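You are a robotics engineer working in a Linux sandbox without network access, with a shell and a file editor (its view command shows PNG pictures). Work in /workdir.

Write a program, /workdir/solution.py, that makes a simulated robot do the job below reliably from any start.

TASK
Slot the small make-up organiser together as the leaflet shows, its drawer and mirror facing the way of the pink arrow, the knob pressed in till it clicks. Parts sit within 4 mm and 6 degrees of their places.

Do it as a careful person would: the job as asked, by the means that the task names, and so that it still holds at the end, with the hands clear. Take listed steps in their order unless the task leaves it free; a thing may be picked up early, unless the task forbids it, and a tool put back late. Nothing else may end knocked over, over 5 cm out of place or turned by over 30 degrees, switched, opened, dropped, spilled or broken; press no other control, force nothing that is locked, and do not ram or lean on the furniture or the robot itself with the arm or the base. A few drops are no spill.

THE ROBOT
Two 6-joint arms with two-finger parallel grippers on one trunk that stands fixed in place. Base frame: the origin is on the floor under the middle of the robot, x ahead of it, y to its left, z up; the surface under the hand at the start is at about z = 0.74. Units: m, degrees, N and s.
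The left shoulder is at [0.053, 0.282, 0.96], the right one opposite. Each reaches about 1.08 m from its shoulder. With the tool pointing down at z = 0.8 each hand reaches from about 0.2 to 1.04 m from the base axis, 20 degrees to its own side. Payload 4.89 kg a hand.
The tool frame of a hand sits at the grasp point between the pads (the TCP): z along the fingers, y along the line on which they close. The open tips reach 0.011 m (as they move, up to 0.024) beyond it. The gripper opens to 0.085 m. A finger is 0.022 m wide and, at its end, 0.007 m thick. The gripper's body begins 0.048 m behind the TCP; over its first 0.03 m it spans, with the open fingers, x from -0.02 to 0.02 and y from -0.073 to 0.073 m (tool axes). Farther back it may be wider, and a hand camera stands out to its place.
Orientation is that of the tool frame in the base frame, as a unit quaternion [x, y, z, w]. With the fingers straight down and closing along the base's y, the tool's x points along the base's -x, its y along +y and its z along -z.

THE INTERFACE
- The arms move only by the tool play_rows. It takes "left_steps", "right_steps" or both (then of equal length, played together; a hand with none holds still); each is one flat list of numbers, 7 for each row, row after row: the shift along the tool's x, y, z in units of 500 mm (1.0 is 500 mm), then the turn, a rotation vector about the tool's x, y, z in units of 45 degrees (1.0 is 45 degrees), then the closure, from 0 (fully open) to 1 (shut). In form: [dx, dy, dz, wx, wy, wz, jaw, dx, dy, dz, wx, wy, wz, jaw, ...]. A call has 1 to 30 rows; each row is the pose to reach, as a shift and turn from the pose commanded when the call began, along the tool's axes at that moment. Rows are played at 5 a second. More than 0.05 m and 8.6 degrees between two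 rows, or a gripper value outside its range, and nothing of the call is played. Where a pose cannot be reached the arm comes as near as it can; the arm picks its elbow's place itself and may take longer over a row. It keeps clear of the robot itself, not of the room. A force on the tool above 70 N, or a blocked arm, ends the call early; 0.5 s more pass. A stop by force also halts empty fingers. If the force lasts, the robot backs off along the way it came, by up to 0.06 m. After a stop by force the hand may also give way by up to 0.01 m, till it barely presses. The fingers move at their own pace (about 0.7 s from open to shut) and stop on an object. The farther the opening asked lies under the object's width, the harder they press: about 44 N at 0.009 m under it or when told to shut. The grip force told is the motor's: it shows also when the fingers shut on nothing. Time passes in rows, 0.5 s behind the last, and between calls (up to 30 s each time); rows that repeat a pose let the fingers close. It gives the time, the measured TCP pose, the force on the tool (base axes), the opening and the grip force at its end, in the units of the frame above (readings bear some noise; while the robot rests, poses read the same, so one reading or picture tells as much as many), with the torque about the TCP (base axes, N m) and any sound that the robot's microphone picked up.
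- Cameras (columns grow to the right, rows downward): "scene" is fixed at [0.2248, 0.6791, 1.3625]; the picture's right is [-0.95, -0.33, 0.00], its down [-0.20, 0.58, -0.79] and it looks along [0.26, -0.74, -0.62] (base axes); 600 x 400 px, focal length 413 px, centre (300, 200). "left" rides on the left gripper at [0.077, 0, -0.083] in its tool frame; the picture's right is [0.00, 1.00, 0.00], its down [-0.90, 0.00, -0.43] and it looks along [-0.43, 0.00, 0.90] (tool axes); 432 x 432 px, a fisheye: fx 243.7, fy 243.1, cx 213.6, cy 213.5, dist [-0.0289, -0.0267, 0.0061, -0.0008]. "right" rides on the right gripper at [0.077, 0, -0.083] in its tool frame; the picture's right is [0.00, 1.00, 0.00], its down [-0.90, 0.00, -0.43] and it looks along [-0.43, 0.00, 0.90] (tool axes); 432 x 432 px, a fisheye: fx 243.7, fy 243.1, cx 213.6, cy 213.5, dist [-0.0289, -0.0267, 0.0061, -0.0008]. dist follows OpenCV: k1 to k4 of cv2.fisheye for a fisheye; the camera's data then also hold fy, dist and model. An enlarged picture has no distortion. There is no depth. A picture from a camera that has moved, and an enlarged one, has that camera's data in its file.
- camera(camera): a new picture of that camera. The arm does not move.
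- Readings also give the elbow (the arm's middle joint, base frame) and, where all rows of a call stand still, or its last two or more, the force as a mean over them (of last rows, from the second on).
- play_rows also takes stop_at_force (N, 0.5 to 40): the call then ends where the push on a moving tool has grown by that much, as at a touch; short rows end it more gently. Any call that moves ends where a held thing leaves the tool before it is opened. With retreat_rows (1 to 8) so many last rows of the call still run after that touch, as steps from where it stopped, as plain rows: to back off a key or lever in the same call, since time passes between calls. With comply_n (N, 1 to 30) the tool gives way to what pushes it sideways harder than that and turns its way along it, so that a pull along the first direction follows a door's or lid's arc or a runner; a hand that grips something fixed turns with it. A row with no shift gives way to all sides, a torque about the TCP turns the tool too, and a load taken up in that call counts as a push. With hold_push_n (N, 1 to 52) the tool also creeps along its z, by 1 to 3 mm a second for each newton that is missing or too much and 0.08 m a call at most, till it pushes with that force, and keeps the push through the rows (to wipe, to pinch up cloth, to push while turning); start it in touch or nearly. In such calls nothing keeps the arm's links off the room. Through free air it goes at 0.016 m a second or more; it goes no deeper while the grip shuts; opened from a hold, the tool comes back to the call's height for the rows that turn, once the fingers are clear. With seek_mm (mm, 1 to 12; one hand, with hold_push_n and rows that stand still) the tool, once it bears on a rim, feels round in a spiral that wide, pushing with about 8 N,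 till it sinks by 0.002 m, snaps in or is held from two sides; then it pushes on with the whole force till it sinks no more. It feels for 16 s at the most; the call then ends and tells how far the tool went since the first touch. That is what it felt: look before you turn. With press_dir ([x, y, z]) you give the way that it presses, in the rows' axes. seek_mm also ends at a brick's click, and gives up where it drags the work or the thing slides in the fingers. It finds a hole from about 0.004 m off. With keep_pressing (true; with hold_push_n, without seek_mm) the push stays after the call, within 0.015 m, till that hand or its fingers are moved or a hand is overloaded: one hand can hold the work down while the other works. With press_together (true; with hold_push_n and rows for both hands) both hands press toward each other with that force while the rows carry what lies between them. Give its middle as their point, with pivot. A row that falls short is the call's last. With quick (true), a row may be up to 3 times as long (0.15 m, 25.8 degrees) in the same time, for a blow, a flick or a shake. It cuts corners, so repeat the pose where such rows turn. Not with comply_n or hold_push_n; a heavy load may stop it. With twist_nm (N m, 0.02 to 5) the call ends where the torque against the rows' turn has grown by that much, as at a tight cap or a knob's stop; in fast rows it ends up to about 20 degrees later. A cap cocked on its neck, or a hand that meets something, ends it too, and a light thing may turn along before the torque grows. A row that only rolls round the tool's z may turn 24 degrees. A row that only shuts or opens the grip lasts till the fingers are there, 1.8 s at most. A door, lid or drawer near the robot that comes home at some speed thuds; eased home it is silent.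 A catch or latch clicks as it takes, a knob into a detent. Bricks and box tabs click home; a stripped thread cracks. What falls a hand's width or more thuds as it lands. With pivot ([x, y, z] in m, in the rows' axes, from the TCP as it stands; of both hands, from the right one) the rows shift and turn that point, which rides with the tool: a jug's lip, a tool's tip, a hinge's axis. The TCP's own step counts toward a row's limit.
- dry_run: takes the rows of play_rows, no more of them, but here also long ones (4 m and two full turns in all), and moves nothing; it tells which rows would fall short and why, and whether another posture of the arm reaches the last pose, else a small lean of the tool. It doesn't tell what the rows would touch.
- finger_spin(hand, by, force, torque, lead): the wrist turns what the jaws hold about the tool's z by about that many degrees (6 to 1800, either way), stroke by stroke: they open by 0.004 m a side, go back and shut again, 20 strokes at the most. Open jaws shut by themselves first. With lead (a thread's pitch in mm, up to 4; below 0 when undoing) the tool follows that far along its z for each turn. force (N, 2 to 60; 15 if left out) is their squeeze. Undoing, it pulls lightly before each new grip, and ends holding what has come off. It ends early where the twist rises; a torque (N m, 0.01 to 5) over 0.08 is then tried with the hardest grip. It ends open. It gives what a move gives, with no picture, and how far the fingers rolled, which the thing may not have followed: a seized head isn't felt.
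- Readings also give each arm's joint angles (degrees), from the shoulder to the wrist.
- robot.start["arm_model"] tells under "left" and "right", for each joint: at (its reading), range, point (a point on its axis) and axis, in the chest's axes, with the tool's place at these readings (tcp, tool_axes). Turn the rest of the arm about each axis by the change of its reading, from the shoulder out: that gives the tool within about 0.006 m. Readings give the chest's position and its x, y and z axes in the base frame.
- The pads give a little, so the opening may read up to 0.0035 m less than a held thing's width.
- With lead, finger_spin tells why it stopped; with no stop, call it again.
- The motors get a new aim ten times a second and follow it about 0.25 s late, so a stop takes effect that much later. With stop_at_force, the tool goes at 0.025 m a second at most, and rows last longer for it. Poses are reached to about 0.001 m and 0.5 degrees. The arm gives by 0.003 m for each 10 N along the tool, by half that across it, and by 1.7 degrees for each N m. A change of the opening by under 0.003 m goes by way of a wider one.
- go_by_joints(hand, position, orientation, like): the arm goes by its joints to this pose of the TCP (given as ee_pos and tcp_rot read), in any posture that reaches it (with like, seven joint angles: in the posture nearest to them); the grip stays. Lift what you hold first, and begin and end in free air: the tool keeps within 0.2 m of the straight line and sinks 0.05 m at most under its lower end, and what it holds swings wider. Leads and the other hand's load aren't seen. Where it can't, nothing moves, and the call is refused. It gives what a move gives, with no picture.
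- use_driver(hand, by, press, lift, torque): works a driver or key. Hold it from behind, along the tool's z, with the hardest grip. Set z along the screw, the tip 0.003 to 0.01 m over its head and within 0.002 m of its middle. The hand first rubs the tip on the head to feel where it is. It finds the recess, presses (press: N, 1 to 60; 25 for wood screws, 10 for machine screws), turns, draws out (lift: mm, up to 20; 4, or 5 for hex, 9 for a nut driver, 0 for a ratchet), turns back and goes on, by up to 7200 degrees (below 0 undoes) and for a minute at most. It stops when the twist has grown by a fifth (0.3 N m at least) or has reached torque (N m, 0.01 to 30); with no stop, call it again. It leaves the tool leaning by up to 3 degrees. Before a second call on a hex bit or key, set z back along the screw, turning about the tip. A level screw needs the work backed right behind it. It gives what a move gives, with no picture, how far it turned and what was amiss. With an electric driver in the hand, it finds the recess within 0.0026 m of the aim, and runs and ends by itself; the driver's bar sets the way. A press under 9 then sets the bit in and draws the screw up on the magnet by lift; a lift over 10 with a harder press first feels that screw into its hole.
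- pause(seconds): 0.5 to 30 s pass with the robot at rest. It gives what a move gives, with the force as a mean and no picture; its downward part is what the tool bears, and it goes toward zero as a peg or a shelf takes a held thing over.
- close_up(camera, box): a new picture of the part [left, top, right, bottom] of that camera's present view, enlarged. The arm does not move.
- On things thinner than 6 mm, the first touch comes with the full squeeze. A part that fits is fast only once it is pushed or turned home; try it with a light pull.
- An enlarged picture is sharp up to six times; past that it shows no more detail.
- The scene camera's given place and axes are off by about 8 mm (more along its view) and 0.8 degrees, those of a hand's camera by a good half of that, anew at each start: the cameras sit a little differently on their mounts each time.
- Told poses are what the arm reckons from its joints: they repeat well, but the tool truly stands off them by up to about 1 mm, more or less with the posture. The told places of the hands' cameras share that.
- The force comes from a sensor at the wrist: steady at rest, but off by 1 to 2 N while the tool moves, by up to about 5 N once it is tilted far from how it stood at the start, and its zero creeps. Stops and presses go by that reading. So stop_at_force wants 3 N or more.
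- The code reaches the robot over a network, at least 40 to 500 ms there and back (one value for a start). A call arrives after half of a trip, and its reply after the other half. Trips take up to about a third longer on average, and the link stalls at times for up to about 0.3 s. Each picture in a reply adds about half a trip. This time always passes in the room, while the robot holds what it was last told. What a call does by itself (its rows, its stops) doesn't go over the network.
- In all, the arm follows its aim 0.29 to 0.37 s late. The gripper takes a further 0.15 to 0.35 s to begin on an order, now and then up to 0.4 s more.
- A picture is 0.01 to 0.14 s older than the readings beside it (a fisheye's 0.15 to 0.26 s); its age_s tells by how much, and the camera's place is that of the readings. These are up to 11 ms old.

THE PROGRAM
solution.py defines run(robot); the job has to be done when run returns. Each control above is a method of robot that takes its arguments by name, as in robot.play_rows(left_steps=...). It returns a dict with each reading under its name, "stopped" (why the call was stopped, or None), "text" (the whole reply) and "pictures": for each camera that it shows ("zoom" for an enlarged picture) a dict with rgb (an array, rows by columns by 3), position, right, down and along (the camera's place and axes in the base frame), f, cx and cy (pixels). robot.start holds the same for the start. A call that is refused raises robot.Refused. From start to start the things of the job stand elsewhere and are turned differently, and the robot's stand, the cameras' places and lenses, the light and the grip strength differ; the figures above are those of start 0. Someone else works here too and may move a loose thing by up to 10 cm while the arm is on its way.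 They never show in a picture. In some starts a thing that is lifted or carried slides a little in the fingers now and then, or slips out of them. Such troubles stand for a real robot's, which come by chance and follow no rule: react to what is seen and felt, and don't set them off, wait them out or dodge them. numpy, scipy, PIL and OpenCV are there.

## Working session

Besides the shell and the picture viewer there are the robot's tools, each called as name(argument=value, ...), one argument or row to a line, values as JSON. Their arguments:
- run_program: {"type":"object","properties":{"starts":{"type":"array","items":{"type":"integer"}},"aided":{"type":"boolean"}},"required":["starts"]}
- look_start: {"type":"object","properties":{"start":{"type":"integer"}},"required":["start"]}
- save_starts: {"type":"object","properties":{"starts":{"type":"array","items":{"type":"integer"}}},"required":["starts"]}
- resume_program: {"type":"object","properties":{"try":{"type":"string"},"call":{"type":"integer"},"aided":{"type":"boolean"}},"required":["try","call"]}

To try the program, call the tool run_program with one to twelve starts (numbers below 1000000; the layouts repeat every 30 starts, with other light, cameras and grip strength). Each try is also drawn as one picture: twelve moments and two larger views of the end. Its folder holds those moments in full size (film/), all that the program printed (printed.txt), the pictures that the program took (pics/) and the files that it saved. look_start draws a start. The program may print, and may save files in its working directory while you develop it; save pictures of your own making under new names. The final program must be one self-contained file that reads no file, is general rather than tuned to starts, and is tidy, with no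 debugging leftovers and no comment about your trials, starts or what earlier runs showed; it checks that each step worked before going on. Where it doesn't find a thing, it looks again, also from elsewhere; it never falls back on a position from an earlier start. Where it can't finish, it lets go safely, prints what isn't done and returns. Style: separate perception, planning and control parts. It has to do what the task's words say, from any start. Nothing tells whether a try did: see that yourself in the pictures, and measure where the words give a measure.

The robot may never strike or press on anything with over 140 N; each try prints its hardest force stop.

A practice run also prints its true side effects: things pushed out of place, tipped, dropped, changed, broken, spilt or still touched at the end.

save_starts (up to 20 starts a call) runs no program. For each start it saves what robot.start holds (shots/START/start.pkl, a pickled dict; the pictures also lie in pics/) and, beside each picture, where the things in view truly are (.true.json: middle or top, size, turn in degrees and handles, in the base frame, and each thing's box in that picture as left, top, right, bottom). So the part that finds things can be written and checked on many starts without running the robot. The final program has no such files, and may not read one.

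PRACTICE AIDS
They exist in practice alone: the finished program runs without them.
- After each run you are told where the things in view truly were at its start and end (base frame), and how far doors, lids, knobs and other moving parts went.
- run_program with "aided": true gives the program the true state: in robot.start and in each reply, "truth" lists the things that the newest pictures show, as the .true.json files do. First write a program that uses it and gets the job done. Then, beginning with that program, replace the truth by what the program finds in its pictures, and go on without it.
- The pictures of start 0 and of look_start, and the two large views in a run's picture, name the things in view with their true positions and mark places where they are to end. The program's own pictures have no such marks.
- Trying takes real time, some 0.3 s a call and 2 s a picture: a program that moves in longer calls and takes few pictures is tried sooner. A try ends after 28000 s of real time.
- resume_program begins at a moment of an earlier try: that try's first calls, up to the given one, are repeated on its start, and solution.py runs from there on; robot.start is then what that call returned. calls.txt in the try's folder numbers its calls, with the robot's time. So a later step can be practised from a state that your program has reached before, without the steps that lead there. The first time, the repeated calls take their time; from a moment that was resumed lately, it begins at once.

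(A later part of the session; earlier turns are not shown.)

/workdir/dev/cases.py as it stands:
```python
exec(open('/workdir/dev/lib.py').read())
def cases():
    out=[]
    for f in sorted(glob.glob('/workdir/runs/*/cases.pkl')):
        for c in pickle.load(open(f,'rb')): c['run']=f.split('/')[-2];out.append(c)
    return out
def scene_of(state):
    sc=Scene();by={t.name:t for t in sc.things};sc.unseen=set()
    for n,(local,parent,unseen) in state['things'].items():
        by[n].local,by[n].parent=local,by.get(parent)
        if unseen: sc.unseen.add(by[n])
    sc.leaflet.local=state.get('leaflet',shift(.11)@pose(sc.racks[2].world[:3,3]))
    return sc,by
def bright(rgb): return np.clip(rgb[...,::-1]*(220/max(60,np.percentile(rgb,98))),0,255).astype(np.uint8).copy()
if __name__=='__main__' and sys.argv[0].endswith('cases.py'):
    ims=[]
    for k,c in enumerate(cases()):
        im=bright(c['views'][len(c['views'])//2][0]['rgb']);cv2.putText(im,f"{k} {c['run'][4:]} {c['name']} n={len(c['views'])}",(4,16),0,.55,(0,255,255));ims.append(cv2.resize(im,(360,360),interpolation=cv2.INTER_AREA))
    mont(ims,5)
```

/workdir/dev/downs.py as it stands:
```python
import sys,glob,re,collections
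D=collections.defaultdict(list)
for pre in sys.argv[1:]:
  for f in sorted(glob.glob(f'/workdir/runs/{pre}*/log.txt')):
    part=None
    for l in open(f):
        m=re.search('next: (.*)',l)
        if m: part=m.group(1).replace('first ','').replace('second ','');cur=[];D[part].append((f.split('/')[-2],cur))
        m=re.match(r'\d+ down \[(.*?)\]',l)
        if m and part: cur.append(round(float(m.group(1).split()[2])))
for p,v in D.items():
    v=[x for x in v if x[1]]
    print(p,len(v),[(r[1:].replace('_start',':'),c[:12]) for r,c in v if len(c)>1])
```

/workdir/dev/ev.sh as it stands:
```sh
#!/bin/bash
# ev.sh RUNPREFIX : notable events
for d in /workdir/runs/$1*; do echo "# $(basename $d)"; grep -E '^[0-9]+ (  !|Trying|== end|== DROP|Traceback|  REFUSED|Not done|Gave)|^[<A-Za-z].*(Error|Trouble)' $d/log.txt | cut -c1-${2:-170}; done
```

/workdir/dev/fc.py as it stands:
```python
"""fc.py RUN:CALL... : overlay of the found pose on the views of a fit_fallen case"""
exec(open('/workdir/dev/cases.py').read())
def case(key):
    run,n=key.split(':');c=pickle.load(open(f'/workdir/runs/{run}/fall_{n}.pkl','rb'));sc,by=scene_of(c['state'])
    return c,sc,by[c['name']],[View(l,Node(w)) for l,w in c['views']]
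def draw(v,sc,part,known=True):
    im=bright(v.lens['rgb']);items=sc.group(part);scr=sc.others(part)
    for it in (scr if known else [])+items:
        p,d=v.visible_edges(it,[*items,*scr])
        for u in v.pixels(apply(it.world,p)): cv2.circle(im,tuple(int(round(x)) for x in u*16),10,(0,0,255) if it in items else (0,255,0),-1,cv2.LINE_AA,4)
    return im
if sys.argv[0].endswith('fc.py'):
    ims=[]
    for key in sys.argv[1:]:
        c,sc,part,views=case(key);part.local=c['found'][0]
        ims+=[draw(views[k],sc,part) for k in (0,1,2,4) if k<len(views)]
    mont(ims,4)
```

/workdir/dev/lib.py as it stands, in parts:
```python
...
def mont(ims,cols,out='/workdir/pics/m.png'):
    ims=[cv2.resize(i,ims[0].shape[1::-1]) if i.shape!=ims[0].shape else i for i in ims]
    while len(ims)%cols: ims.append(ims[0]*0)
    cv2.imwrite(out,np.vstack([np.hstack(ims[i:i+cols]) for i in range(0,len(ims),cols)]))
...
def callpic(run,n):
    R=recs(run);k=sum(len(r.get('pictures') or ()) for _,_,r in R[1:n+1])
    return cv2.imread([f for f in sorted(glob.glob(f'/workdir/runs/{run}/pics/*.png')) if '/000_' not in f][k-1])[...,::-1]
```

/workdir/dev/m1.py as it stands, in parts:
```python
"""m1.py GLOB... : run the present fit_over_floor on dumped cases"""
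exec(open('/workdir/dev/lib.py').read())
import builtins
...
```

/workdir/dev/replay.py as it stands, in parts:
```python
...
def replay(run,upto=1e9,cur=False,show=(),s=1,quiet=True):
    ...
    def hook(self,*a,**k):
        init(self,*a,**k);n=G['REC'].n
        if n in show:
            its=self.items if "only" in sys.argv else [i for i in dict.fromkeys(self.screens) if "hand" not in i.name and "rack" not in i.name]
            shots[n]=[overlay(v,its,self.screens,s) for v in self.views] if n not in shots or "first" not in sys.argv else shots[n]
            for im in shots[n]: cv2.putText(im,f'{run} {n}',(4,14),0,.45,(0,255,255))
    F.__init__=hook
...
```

```bash
cd /workdir; dev/ev.sh 024 170 | grep -v "snap\|it sank\|thud"; python3 dev/downs.py 024 | cut -c1-300; for d in runs/024_*; do awk '/next: shut/{f=1} f' $d/log.txt | grep -v "checkpoint\|== end"| cut -c1-150; done
```

```text
# 024_start33
145 == DROPPED first low side
146 Trying again: the first low side has slipped out of the fingers.
250 == DROPPED second divider
251 Trying again: the second divider has slipped out of the fingers.
556 == end call 556 t=1322.2 real 1449 cpu 231
# 024_start34
115 == DROPPED second tall wall
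116 Trying again: the second tall wall has slipped out of the fingers.
154   ! t=338.9 right hand out of reach, approached as far as the arm can: row 1 (row 1: joint 6 at its end (1 is at the shoulder); short by 0.003 m and 1.0 degrees)
154 Trying again: the right arm did not get where it was sent.
162   ! t=358.7 right hand out of reach, approached as far as the arm can: row 1 (row 1: joint 6 at its end (1 is at the shoulder); short by 0.003 m and 1.0 degrees)
162 Trying again: the right arm did not get where it was sent.
170   ! t=378.8 right hand out of reach, approached as far as the arm can: row 1 (row 1: joint 6 at its end (1 is at the shoulder); short by 0.003 m and 1.0 degrees)
170 Trying again: the right arm did not get where it was sent.
178   ! t=398.9 right hand out of reach, approached as far as the arm can: row 1 (row 1: joint 6 at its end (1 is at the shoulder); short by 0.003 m and 1.0 degrees)
178 Trying again: the right arm did not get where it was sent.
186   ! t=418.9 right hand out of reach, approached as far as the arm can: row 1 (row 1: joint 6 at its end (1 is at the shoulder); short by 0.003 m and 1.0 degrees)
186 Trying again: the right arm did not get where it was sent.
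194   ! t=439.0 right hand out of reach, approached as far as the arm can: row 1 (row 1: joint 6 at its end (1 is at the shoulder); short by 0.003 m and 1.0 degrees)
194 Trying again: the right arm did not get where it was sent.
202   ! t=459.4 right hand out of reach, approached as far as the arm can: row 1 (row 1: joint 6 at its end (1 is at the shoulder); short by 0.003 m and 1.0 degrees)
202 Gave up: the right arm did not get where it was sent
216 == end call 216 t=486.0 real 556 cpu 90
# 024_start35
90   ! t=156.7 stopped in row 13 (left hand): the held thing left the tool; the commanded pose is now the measured one
90 Trying again: the first tall wall has slipped out of the fingers.
374 == DROPPED back
375 Trying again: the back has slipped out of the fingers.
425 Trying again: the drawer is not where it was.
474   ! t=976.3 stopped in row 7 (left hand): the held thing left the tool; the commanded pose is now the measured one
474 Trying again: the knob has slipped out of the fingers.
587 == DROPPED mirror
588 Trying again: the mirror has slipped out of the fingers.
606 Trying again: the mirror cannot be got at.
606 Trying again: the mirror cannot be got at.
606 Trying again: the mirror cannot be got at.
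606 Trying again: the mirror cannot be got at.
606 Trying again: the mirror cannot be got at.
606 Trying again: the mirror cannot be got at.
606 Gave up: the mirror cannot be got at
610 == end call 610 t=1257.2 real 1468 cpu 304
# 024_start36
149 == DROPPED second tall wall
150 Trying again: the second tall wall has slipped out of the fingers.
474 == DROPPED cover
475 Trying again: the cover has slipped out of the fingers.
574 == end call 574 t=1162.6 real 1387 cpu 237
# 024_start37
213 == DROPPED second divider
214 Trying again: the second divider has slipped out of the fingers.
359 Trying again: the second pocket front does not go in.
421 Trying again: the second pocket front does not go in.
497 Trying again: the second pocket front does not go in.
580 Trying again: the second pocket front does not go in.
649 Trying again: the second pocket front does not go in.
697 Trying again: the second pocket front does not go in.
819 Trying again: the second pocket front cannot be held upright.
932 Gave up: the second pocket front cannot be held upright
946 == end call 946 t=2115.6 real 3264 cpu 406
# 024_start39
218 == DROPPED second divider
219 Trying again: the second divider has slipped out of the fingers.
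406 == DROPPED knob
407 Trying again: the knob has slipped out of the fingers.
542 == end call 542 t=1289.9 real 1347 cpu 184
# 024_start41
115 == DROPPED second tall wall
116 Trying again: the second tall wall has slipped out of the fingers.
298 == DROPPED first pocket front
299 Trying again: the first pocket front has slipped out of the fingers.
385 Trying again: the first pocket front is nowhere to be seen.
469 Trying again: the first pocket front is nowhere to be seen.
553 Trying again: the first pocket front is nowhere to be seen.
637 Trying again: the first pocket front is nowhere to be seen.
721 Trying again: the first pocket front is nowhere to be seen.
805 Trying again: the first pocket front is nowhere to be seen.
889 Gave up: the first pocket front is nowhere to be seen
893 == end call 893 t=2565.8 real 3943 cpu 2179
# 024_start44
92 == DROPPED first tall wall
93 Trying again: the first tall wall has slipped out of the fingers.
297 == DROPPED first pocket front
298 Trying again: the first pocket front has slipped out of the fingers.
550 == end call 550 t=1121.3 real 1298 cpu 234
tall wall 15 [('24:35', [8, 0]), ('24:41', [8, 0])]
low side 14 [('24:41', [8, 0])]
divider 14 [('24:35', [56, 54, 49, 46, 0]), ('24:35', [8, 0]), ('24:44', [7, 0])]
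pocket front 12 [('24:35', [7, 0]), ('24:36', [7, -1]), ('24:37', [38, 12, 5, 0, 55, 46, 44, 44, 52, 43, 43, 43]), ('24:39', [7, 0]), ('24:44', [7, 0]), ('24:44', [7, 0])]
back 5 []
drawer 5 []
knob 0 []
cover 5 []
mirror 4 []
shut 0 []
535 == PULLED 0.0030532195471207097
539 track floor 0.71 [ 0.67 -0.51  0.  ]
540 drawer 0.79 floor [ 0.04  0.18 -0.01 -0.    0.   -0.04] drawer [-0.49 -2.94  0.    0.    0.   -0.16]
549 track floor 0.71 [-0.27  0.39  0.3 ]
550 drawer 0.85 floor [ 0.07  0.04 -0.32 -0.    0.   -0.05] drawer [-0.62  0.87  0.    0.    0.   -0.02]
553 == PULLED 0.010723344158180338
557 track floor 0.72 [-0.51 -0.69  0.17]
558 drawer 0.85 floor [ 0.24  0.32 -0.27 -0.    0.   -0.01] drawer [ -0.12 -10.29   0.     0.     0.     0.23]
567 track floor 0.71 [-0.47  0.19 -0.04]
568 drawer 0.86 floor [ 0.42 -0.21  0.02  0.    0.   -0.06] drawer [-0.27  0.71  0.    0.    0.    0.13]
521 == PULLED 0.007678078296998594
525 track floor 0.71 [ 0.95 -0.22 -0.  ]
526 drawer 0.87 floor [ 0.36  0.29 -0.43  0.   -0.   -0.06] drawer [ 0.22 -8.29  0.    0.    0.   -0.34]
535 track floor 0.75 [-0.48  1.03 -0.07]
536 drawer 0.82 floor [ 0.26 -0.32  0.15  0.   -0.    0.04] drawer [ 0.35  0.73  0.    0.    0.   -0.21]
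529 == PULLED 0.011893874106386957
533 track floor 0.71 [-0.03  0.95 -0.07]
534 drawer 0.88 floor [ 0.22 -0.53  0.32  0.   -0.    0.06] drawer [ -0.4  -12.19   0.     0.     0.     0.15]
543 track floor 0.68 [-0.32  1.09  0.05]
544 drawer 0.84 floor [ 0.4  -0.33  0.02  0.    0.   -0.03] drawer [-0.1   0.66  0.    0.    0.    0.15]
```

```bash
cd /workdir && awk '/DROPPED/{f=1} f' runs/024_start34/log.txt | grep -v "between\|knocked" | cut -c1-210 | awk '$1<163 || $1>201'; echo; awk '/next: second pocket/{f=1} f' runs/024_start37/log.txt | grep -v "between\|knocked\| rub " | cut -c1-190 | awk '$1<425'
```

```text
115 == DROPPED second tall wall
116 Trying again: the second tall wall has slipped out of the fingers.
133 fallen [925, 938] True 0.73 0.71 [531.1 195.7 776.9 yaw -137.0 tilt 104.4]
136 picking left 64 [573.3 197.7 781.1 yaw 43.0 tilt 17.5] [[  0.     1.    -0.  ]
 [-31.   -16.23  24.  ]]
143 grip left 4.034918693919738 0.0607 [0.4 0.1 3.2] [ 0.19 -0.21 -1.04  0.07  0.1   0.13]
152 handover left 5 [494.9 66.8 998.3 yaw 0.1 tilt 45.0] [444.7 -21.1 1063.0 yaw -179.9 tilt 45.0] [[  0.     0.    -1.  ]
 [ 19.     0.   132.01]]
154   ! t=338.9 right hand out of reach, approached as far as the arm can: row 1 (row 1: joint 6 at its end (1 is at the shoulder); short by 0.003 m and 1.0 degrees)
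154 Trying again: the right arm did not get where it was sent.
160 handover left 5 [494.9 66.9 998.2 yaw 0.1 tilt 45.0] [444.7 -21.0 1062.9 yaw -179.9 tilt 45.0] [[  0.     0.    -1.  ]
 [ 19.     0.   132.01]]
162   ! t=358.7 right hand out of reach, approached as far as the arm can: row 1 (row 1: joint 6 at its end (1 is at the shoulder); short by 0.003 m and 1.0 degrees)
162 Trying again: the right arm did not get where it was sent.
 [ 19.     0.   132.01]]
 [ 19.     0.   132.01]]
 [ 19.     0.   132.01]]
 [ 19.     0.   132.01]]
 [ 19.     0.   132.01]]
202   ! t=459.4 right hand out of reach, approached as far as the arm can: row 1 (row 1: joint 6 at its end (1 is at the shoulder); short by 0.003 m and 1.0 degrees)
202 Gave up: the right arm did not get where it was sent
214 == checkpoint call 214 t=486.0 end
216 == end call 216 t=486.0 real 556 cpu 90

304 == checkpoint call 304 t=634.1 next: second pocket front
308 track narrow rack 0.71 [ 0.64  0.31 -0.01]
308 in rack 0.44 0.7
312 grip right 0.0 0.0049 [ 0.6 -0.9 -0.1] [ 0.46 -0.12  0.21 -0.08 -0.16  0.14]
320    fits [0.7, 0.77] [0.5, 0.22] [-0.38  0.12]
320 measure floor [ 0.01 -0.29 -0.08 -0.18] part [-0.13  0.02  0.11  0.04 -1.62  0.01] miss [ 0.02  0.42 88.51 -0.17 -1.73  0.4 ] [0, 4, 0, 0]
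322 down [ 0.24  0.01 38.33  0.12 -0.17 -0.09] True [ 0.2 -1.4 -0.3]
323 rubbed [ 0.07  0.2  23.74  0.11 -0.01 -0.09]
324 down [ 0.41 -0.35 11.94  0.1   0.16 -0.09] True [ 0.9 -0.8 -0.4]
325 rubbed [-0.59 -0.29  4.94 -0.14  0.22  0.16]
326 down [-0.03 -0.31  5.05 -0.15  0.38  0.23] True [ 0.6 -0.4  0.7]
327 rubbed [ 0.33  0.21  2.14 -0.06  0.15  0.07]
328 down [-0.1   0.06  0.23 -0.11 -0.26 -0.09] True [ 1.4 -0.9  1.2]
331    fits [0.74, 0.75] [0.47, 0.34] [-0.1   0.01]
331 measure floor [-13.65   2.58  -0.25  -1.83] part [-1.31 -0.26 -1.94  0.01 10.91 -0.05] miss [14.01  0.01 -1.46 -0.28 10.65  1.67] [-4, 0, 4, 0]
335    fits [0.86, 0.72] [0.5, 0.4] [-0.07 -0.01]
335 measure floor [ 0.29 -0.86 -0.09  0.07] part [ 17.99   0.28  28.87  -0.03 -17.44   0.03] miss [ 17.39   0.65 105.06   0.12 -17.58  -0.18] [-4, 0, 0, 0]
339    fits [0.67, 0.73] [0.66, 0.33] [ 0.12 -0.06]
339 measure floor [-0.    0.47 -0.35 -0.08] part [  5.59   0.26   5.99   0.02 -10.25   0.02] miss [  5.38  -0.21 110.93  -0.06 -10.37  -0.13] [-4, 0, 0, 0]
343    fits [0.68, 0.74] [0.7, 0.33] [-0.21  0.01]
343 measure floor [ 0.23 -0.06  0.22  0.01] part [ 16.79   0.04   9.94  -0.01 -21.28   0.04] miss [ 16.79   0.15 120.56  -0.   -21.57  -0.04] [-4, 0, 0, 0]
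347    fits [0.73, 0.74] [0.62, 0.34] [ 0.11 -0.04]
347 measure floor [-0.01 -0.4   0.19  0.02] part [ 4.51 -0.01  3.18  0.01 -9.98  0.03] miss [  4.12   0.27 123.14   0.27 -10.04  -0.09] [-4, 0, 0, 0]
351    fits [0.8, 0.74] [0.6, 0.39] [-0.03  0.06]
351 measure floor [0.29 0.22 0.06 0.14] part [ 1.62  0.18  2.27  0.01 -3.14  0.  ] miss [  0.81  -0.27 125.47  -0.06  -3.43  -0.14] [-4, 0, 0, 0]
355    fits [0.81, 0.74] [0.67, 0.51] [-0.17  0.14]
355 measure floor [-0.14 -0.29 -0.03  0.08] part [ 8.59  0.01 13.19  0.01  9.51 -0.01] miss [  8.41   0.3  138.72  -0.21   9.65  -0.02] [-3, 0, 0, 0]
359    fits [0.71, 0.75] [0.5, 0.35] [-0.16  0.04]
359 measure floor [ 0.05  0.35  0.13 -0.11] part [ 0.49 -0.09  0.12 -0.01  0.54  0.01] miss [  0.83  -0.44 138.93   0.14   0.6    0.46] [-3, 0, 0, 0]
359 Trying again: the second pocket front does not go in.
368    fits [0.73, 0.74] [0.68, 0.38] [ 0.08 -0.09]
368 measure floor [-0.32  0.06  0.11  0.02] part [-0.01  0.02  0.53  0.05  0.4   0.03] miss [-0.11 -0.53 89.62  0.12  0.56 -0.01] [-3, 0, 0, 0]
370 down [ 0.21 -0.07 54.55 -0.05  0.04 -0.11] True [ 1.8 -4.6  0.2]
371 rubbed [-0.18 -0.14 47.25 -0.05  0.04 -0.11]
372 down [ 0.02 -0.1  45.85 -0.05  0.04 -0.11] True [ 2.  -5.9  0.2]
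373 rubbed [ 0.07  0.4  43.54  0.17 -0.1  -0.02]
374 down [-0.    0.25 43.67 -0.01 -0.14 -0.03] True [ 2.3 -4.9  2.4]
375 rubbed [-0.04  0.09 43.68  0.04 -0.32  0.05]
376 down [ 0.11 -0.13 43.59 -0.1   0.14 -0.  ] True [ 1.7 -5.3  1.8]
379    fits [0.55, 0.73] [0.58, 0.48] [-0.06 -0.02]
379 measure floor [10.52 -1.23 -0.84  1.16] part [ 0.18  0.1   0.27 -0.   -0.47  0.01] miss [-11.31  -0.08  44.72  -0.13  -0.33  -1.15] [4, 0, 4, 0]
383    fits [0.69, 0.77] [0.33, 0.52] [-0.02 -0.03]
383 measure floor [0.58 0.16 0.85 0.06] part [-3.68 -0.16 -4.66  0.05 15.42 -0.01] miss [-4.12 -0.76 70.08 -0.22 15.79  0.09] [0, 0, 0, 0]
387    fits [0.71, 0.76] [0.51, 0.4] [-0.01  0.05]
387 measure floor [-0.21 -0.27 -0.09  0.01] part [ 0.58  0.05 -0.26 -0.02 -1.77 -0.01] miss [ 1.01  0.1  75.98 -0.13 -1.55  0.06] [0, 0, 0, 0]
389 down [-0.45  0.19 52.22  0.09 -0.19 -0.03] True [ 1.4 -4.   0.2]
390 rubbed [ 0.12 -0.25 45.76  0.33 -0.26 -0.09]
391 down [ 0.2  -0.66 42.66 -0.2   0.36 -0.04] True [ 2.1 -3.   1.7]
392 rubbed [-0.24  0.48 42.56 -0.04  0.21 -0.08]
393 down [-0.22  0.38 42.66  0.    0.21  0.07] True [ 1.7 -3.5  1.7]
394 rubbed [-0.36  0.07 42.61 -0.23  0.12  0.13]
395 down [ 0.84  0.22 42.7   0.1  -0.02  0.05] True [ 1.9 -3.4  1.5]
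398    fits [0.6, 0.76] [0.4, 0.44] [-0.01  0.01]
398 measure floor [ 9.25 -0.7   0.11  2.61] part [-0.42  0.16  0.27 -0.02 -0.44 -0.01] miss [-11.29  -1.87  42.84   0.06  -0.44  -2.56] [4, 0, 4, 0]
402    fits [0.78, 0.79] [0.5, 0.46] [-0.12  0.07]
402 measure floor [ 0.15 -0.04 -0.22  0.06] part [ 0.38 -0.06 -0.22  0.01  0.46  0.01] miss [ 0.14 -0.75 76.59  0.03  0.11 -0.25] [0, 0, 0, 0]
404 down [-0.63  0.1  54.34  0.07  0.19  0.24] True [ 1.7 -3.9  0. ]
405 rubbed [ 0.28  0.26 47.14  0.39  0.05  0.16]
406 down [-0.24  0.24 46.25 -0.09  0.18  0.28] True [ 2.1 -4.  -0.2]
407 rubbed [-0.17  0.46 42.8  -0.37  0.25  0.19]
408 down [-0.21  0.29 43.01 -0.25 -0.24 -0.09] True [ 1.5 -3.7  2.4]
409 rubbed [ 0.23  0.01 42.91 -0.09 -0.39 -0.13]
410 down [-0.52 -0.01 42.79  0.07  0.11 -0.09] True [ 1.7 -3.1  2. ]
413    fits [0.53, 0.68] [0.43, 0.49] [ 0.06 -0.09]
413 measure floor [10.74  0.07 -0.28  2.86] part [ 0.43 -0.21 -0.19  0.    1.07 -0.02] miss [-13.65  -3.42  42.92   0.1    1.15  -2.97] [0, 0, 0, 0]
417    fits [0.73, 0.76] [0.79, 0.49] [ 0.22 -0.14]
417 measure floor [-1.14  0.13  0.42 -0.11] part [-13.06   0.1    7.8   -0.01 -13.76   0.04] miss [-11.78  -0.91  83.04  -0.14 -13.61   0.11] [0, 0, 0, 0]
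421    fits [0.69, 0.79] [0.54, 0.58] [-0.05 -0.04]
421 measure floor [-0.27 -0.34 -0.02  0.13] part [15.27 -0.06  5.87  0.04 19.83 -0.02] miss [15.    0.03 89.04  0.08 19.74  0.13] [0, 0, 0, 0]
421 Trying again: the second pocket front does not go in.
```

```bash
cd /workdir && export OMP_NUM_THREADS=1; cat > /tmp/p.py <<'E'
exec(open('/workdir/dev/lib.py').read())
ims=[]
for a in sys.argv[1:]:
    run,ns=a.split(':')
    for n in ns.split(','):
        rgb=callpic(run,int(n));im=np.clip(rgb[...,::-1]*(220/max(60,np.percentile(rgb,98))),0,255).astype(np.uint8).copy();cv2.putText(im,f'{run} {n}',(4,14),0,.45,(0,255,255));ims.append(im)
mont(ims,min(4,len(ims)) if len(ims)%3 else 3)
E
cp /tmp/p.py dev/p.py; python3 dev/p.py 024_start37:318,319,320,329,330,331; grep -n "" runs/024_start37/log.txt | awk '/next: first pocket/{f=1} /next: second pocket/{f=0} f' | cut -c1-180
```

```text
108:277 == checkpoint call 277 t=579.2 next: first pocket front
109:283 track narrow rack 0.69 [-0.51 -0.32 -0.02]
110:283 in rack 0.75 0.83
111:286 between 0.84 0.73 181
112:287 grip right 0.0 0.0049 [ 0.4 -0.9  0.1] [ 0.23 -0.09  0.01 -0.08  0.23  0.02]
113:295    fits [0.88, 0.77] [0.64, 0.86] [-0.   -0.22]
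114:295 measure floor [-0.54  0.53  0.32  0.07] part [ 0.46  0.23  0.82 -0.09  0.49 -0.  ] miss [ 0.88  0.29 89.76  0.17  0.44 -0.27] [0, 4, 0, 0]
115:298 down [-0.2   0.39  0.37  0.11  0.03  0.22] True [0.3 0.  0.1]
116:301    fits [0.79, 0.76] [0.8, 0.68] [-0.33  0.15]
117:301 measure floor [ 0.06  0.35 -0.   -0.14] part [-0.13  0.16  0.14  0.01 -0.1   0.01] miss [-0.26  0.01  0.48  0.14 -0.09  0.37] [0, 4, 0, 0]
```

View /workdir/pics/m.png

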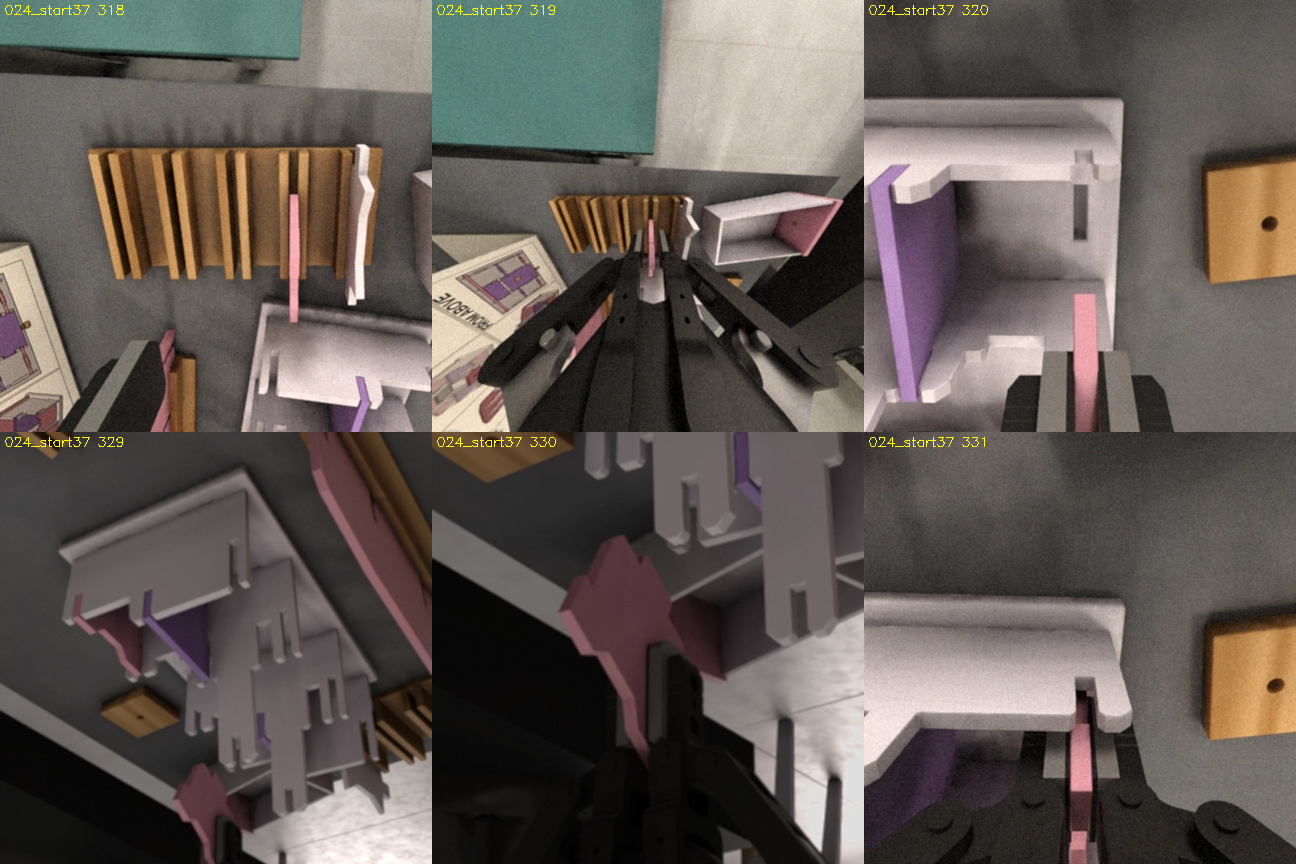

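```bash
cd /workdir && export OMP_NUM_THREADS=1; ls runs/024_start41/fall* runs/024_start35/fall* | head -50 | xargs -n1 basename | xargs; grep "^[0-9]* fallen" runs/024_start41/log.txt | head -8;  grep "^[0-9]* fallen" runs/024_start35/log.txt; f=$(ls runs/024_start35/fall_6* | head -1 | sed 's/.*_//;s/.pkl//'); g=$(ls runs/024_start41/fall_3* | head -1 | sed 's/.*_//;s/.pkl//'); python3 dev/fc.py 024_start41:$g 024_start35:$f
```

```text
fall_110.pkl fall_393.pkl fall_606.pkl fall_133.pkl fall_317.pkl fall_333.pkl fall_350.pkl fall_369.pkl fall_385.pkl fall_401.pkl fall_417.pkl fall_434.pkl fall_453.pkl fall_469.pkl fall_485.pkl fall_501.pkl fall_518.pkl fall_537.pkl fall_553.pkl fall_569.pkl fall_585.pkl fall_602.pkl fall_621.pkl fall_637.pkl fall_653.pkl fall_669.pkl fall_686.pkl fall_705.pkl fall_721.pkl fall_737.pkl fall_753.pkl fall_770.pkl fall_789.pkl fall_805.pkl fall_821.pkl fall_837.pkl fall_854.pkl fall_873.pkl fall_889.pkl
133 fallen [989] True 0.76 0.68 [431.7 40.2 754.1 yaw 23.5 tilt 90.1]
317 fallen [9, 37, 76] True 0.46 0.69 [428.0 -144.5 767.9 yaw -84.8 tilt 7.3]
333 fallen [31, 53] False 0.53 0.19 [625.8 -161.6 826.8 yaw 84.1 tilt 160.1]
350 fallen [40] False 0.51 0.02 [492.5 163.2 778.8 yaw 80.5 tilt 59.0]
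369 fallen [36, 51, 69] True 0.55 0.77 [427.4 -140.3 758.7 yaw -86.1 tilt 2.3]
385 fallen [4, 18] False 0.44 0.03 [480.2 -252.2 779.0 yaw 80.8 tilt 48.0]
401 fallen [6] True 0.45 0.35 [619.4 -142.6 765.9 yaw -83.0 tilt 33.2]
417 fallen [28, 41] False 0.53 0.05 [628.7 -268.6 777.9 yaw 4.0 tilt 91.4]
110 fallen [807] True 0.68 0.83 [463.6 41.5 753.2 yaw -26.7 tilt 90.3]
393 fallen [1070] True 0.83 0.9 [525.7 -2.3 740.7 yaw 90.3 tilt 0.1]
606 fallen [416] True 0.82 0.54 [424.7 -211.6 750.5 yaw 89.2 tilt 95.9]
```

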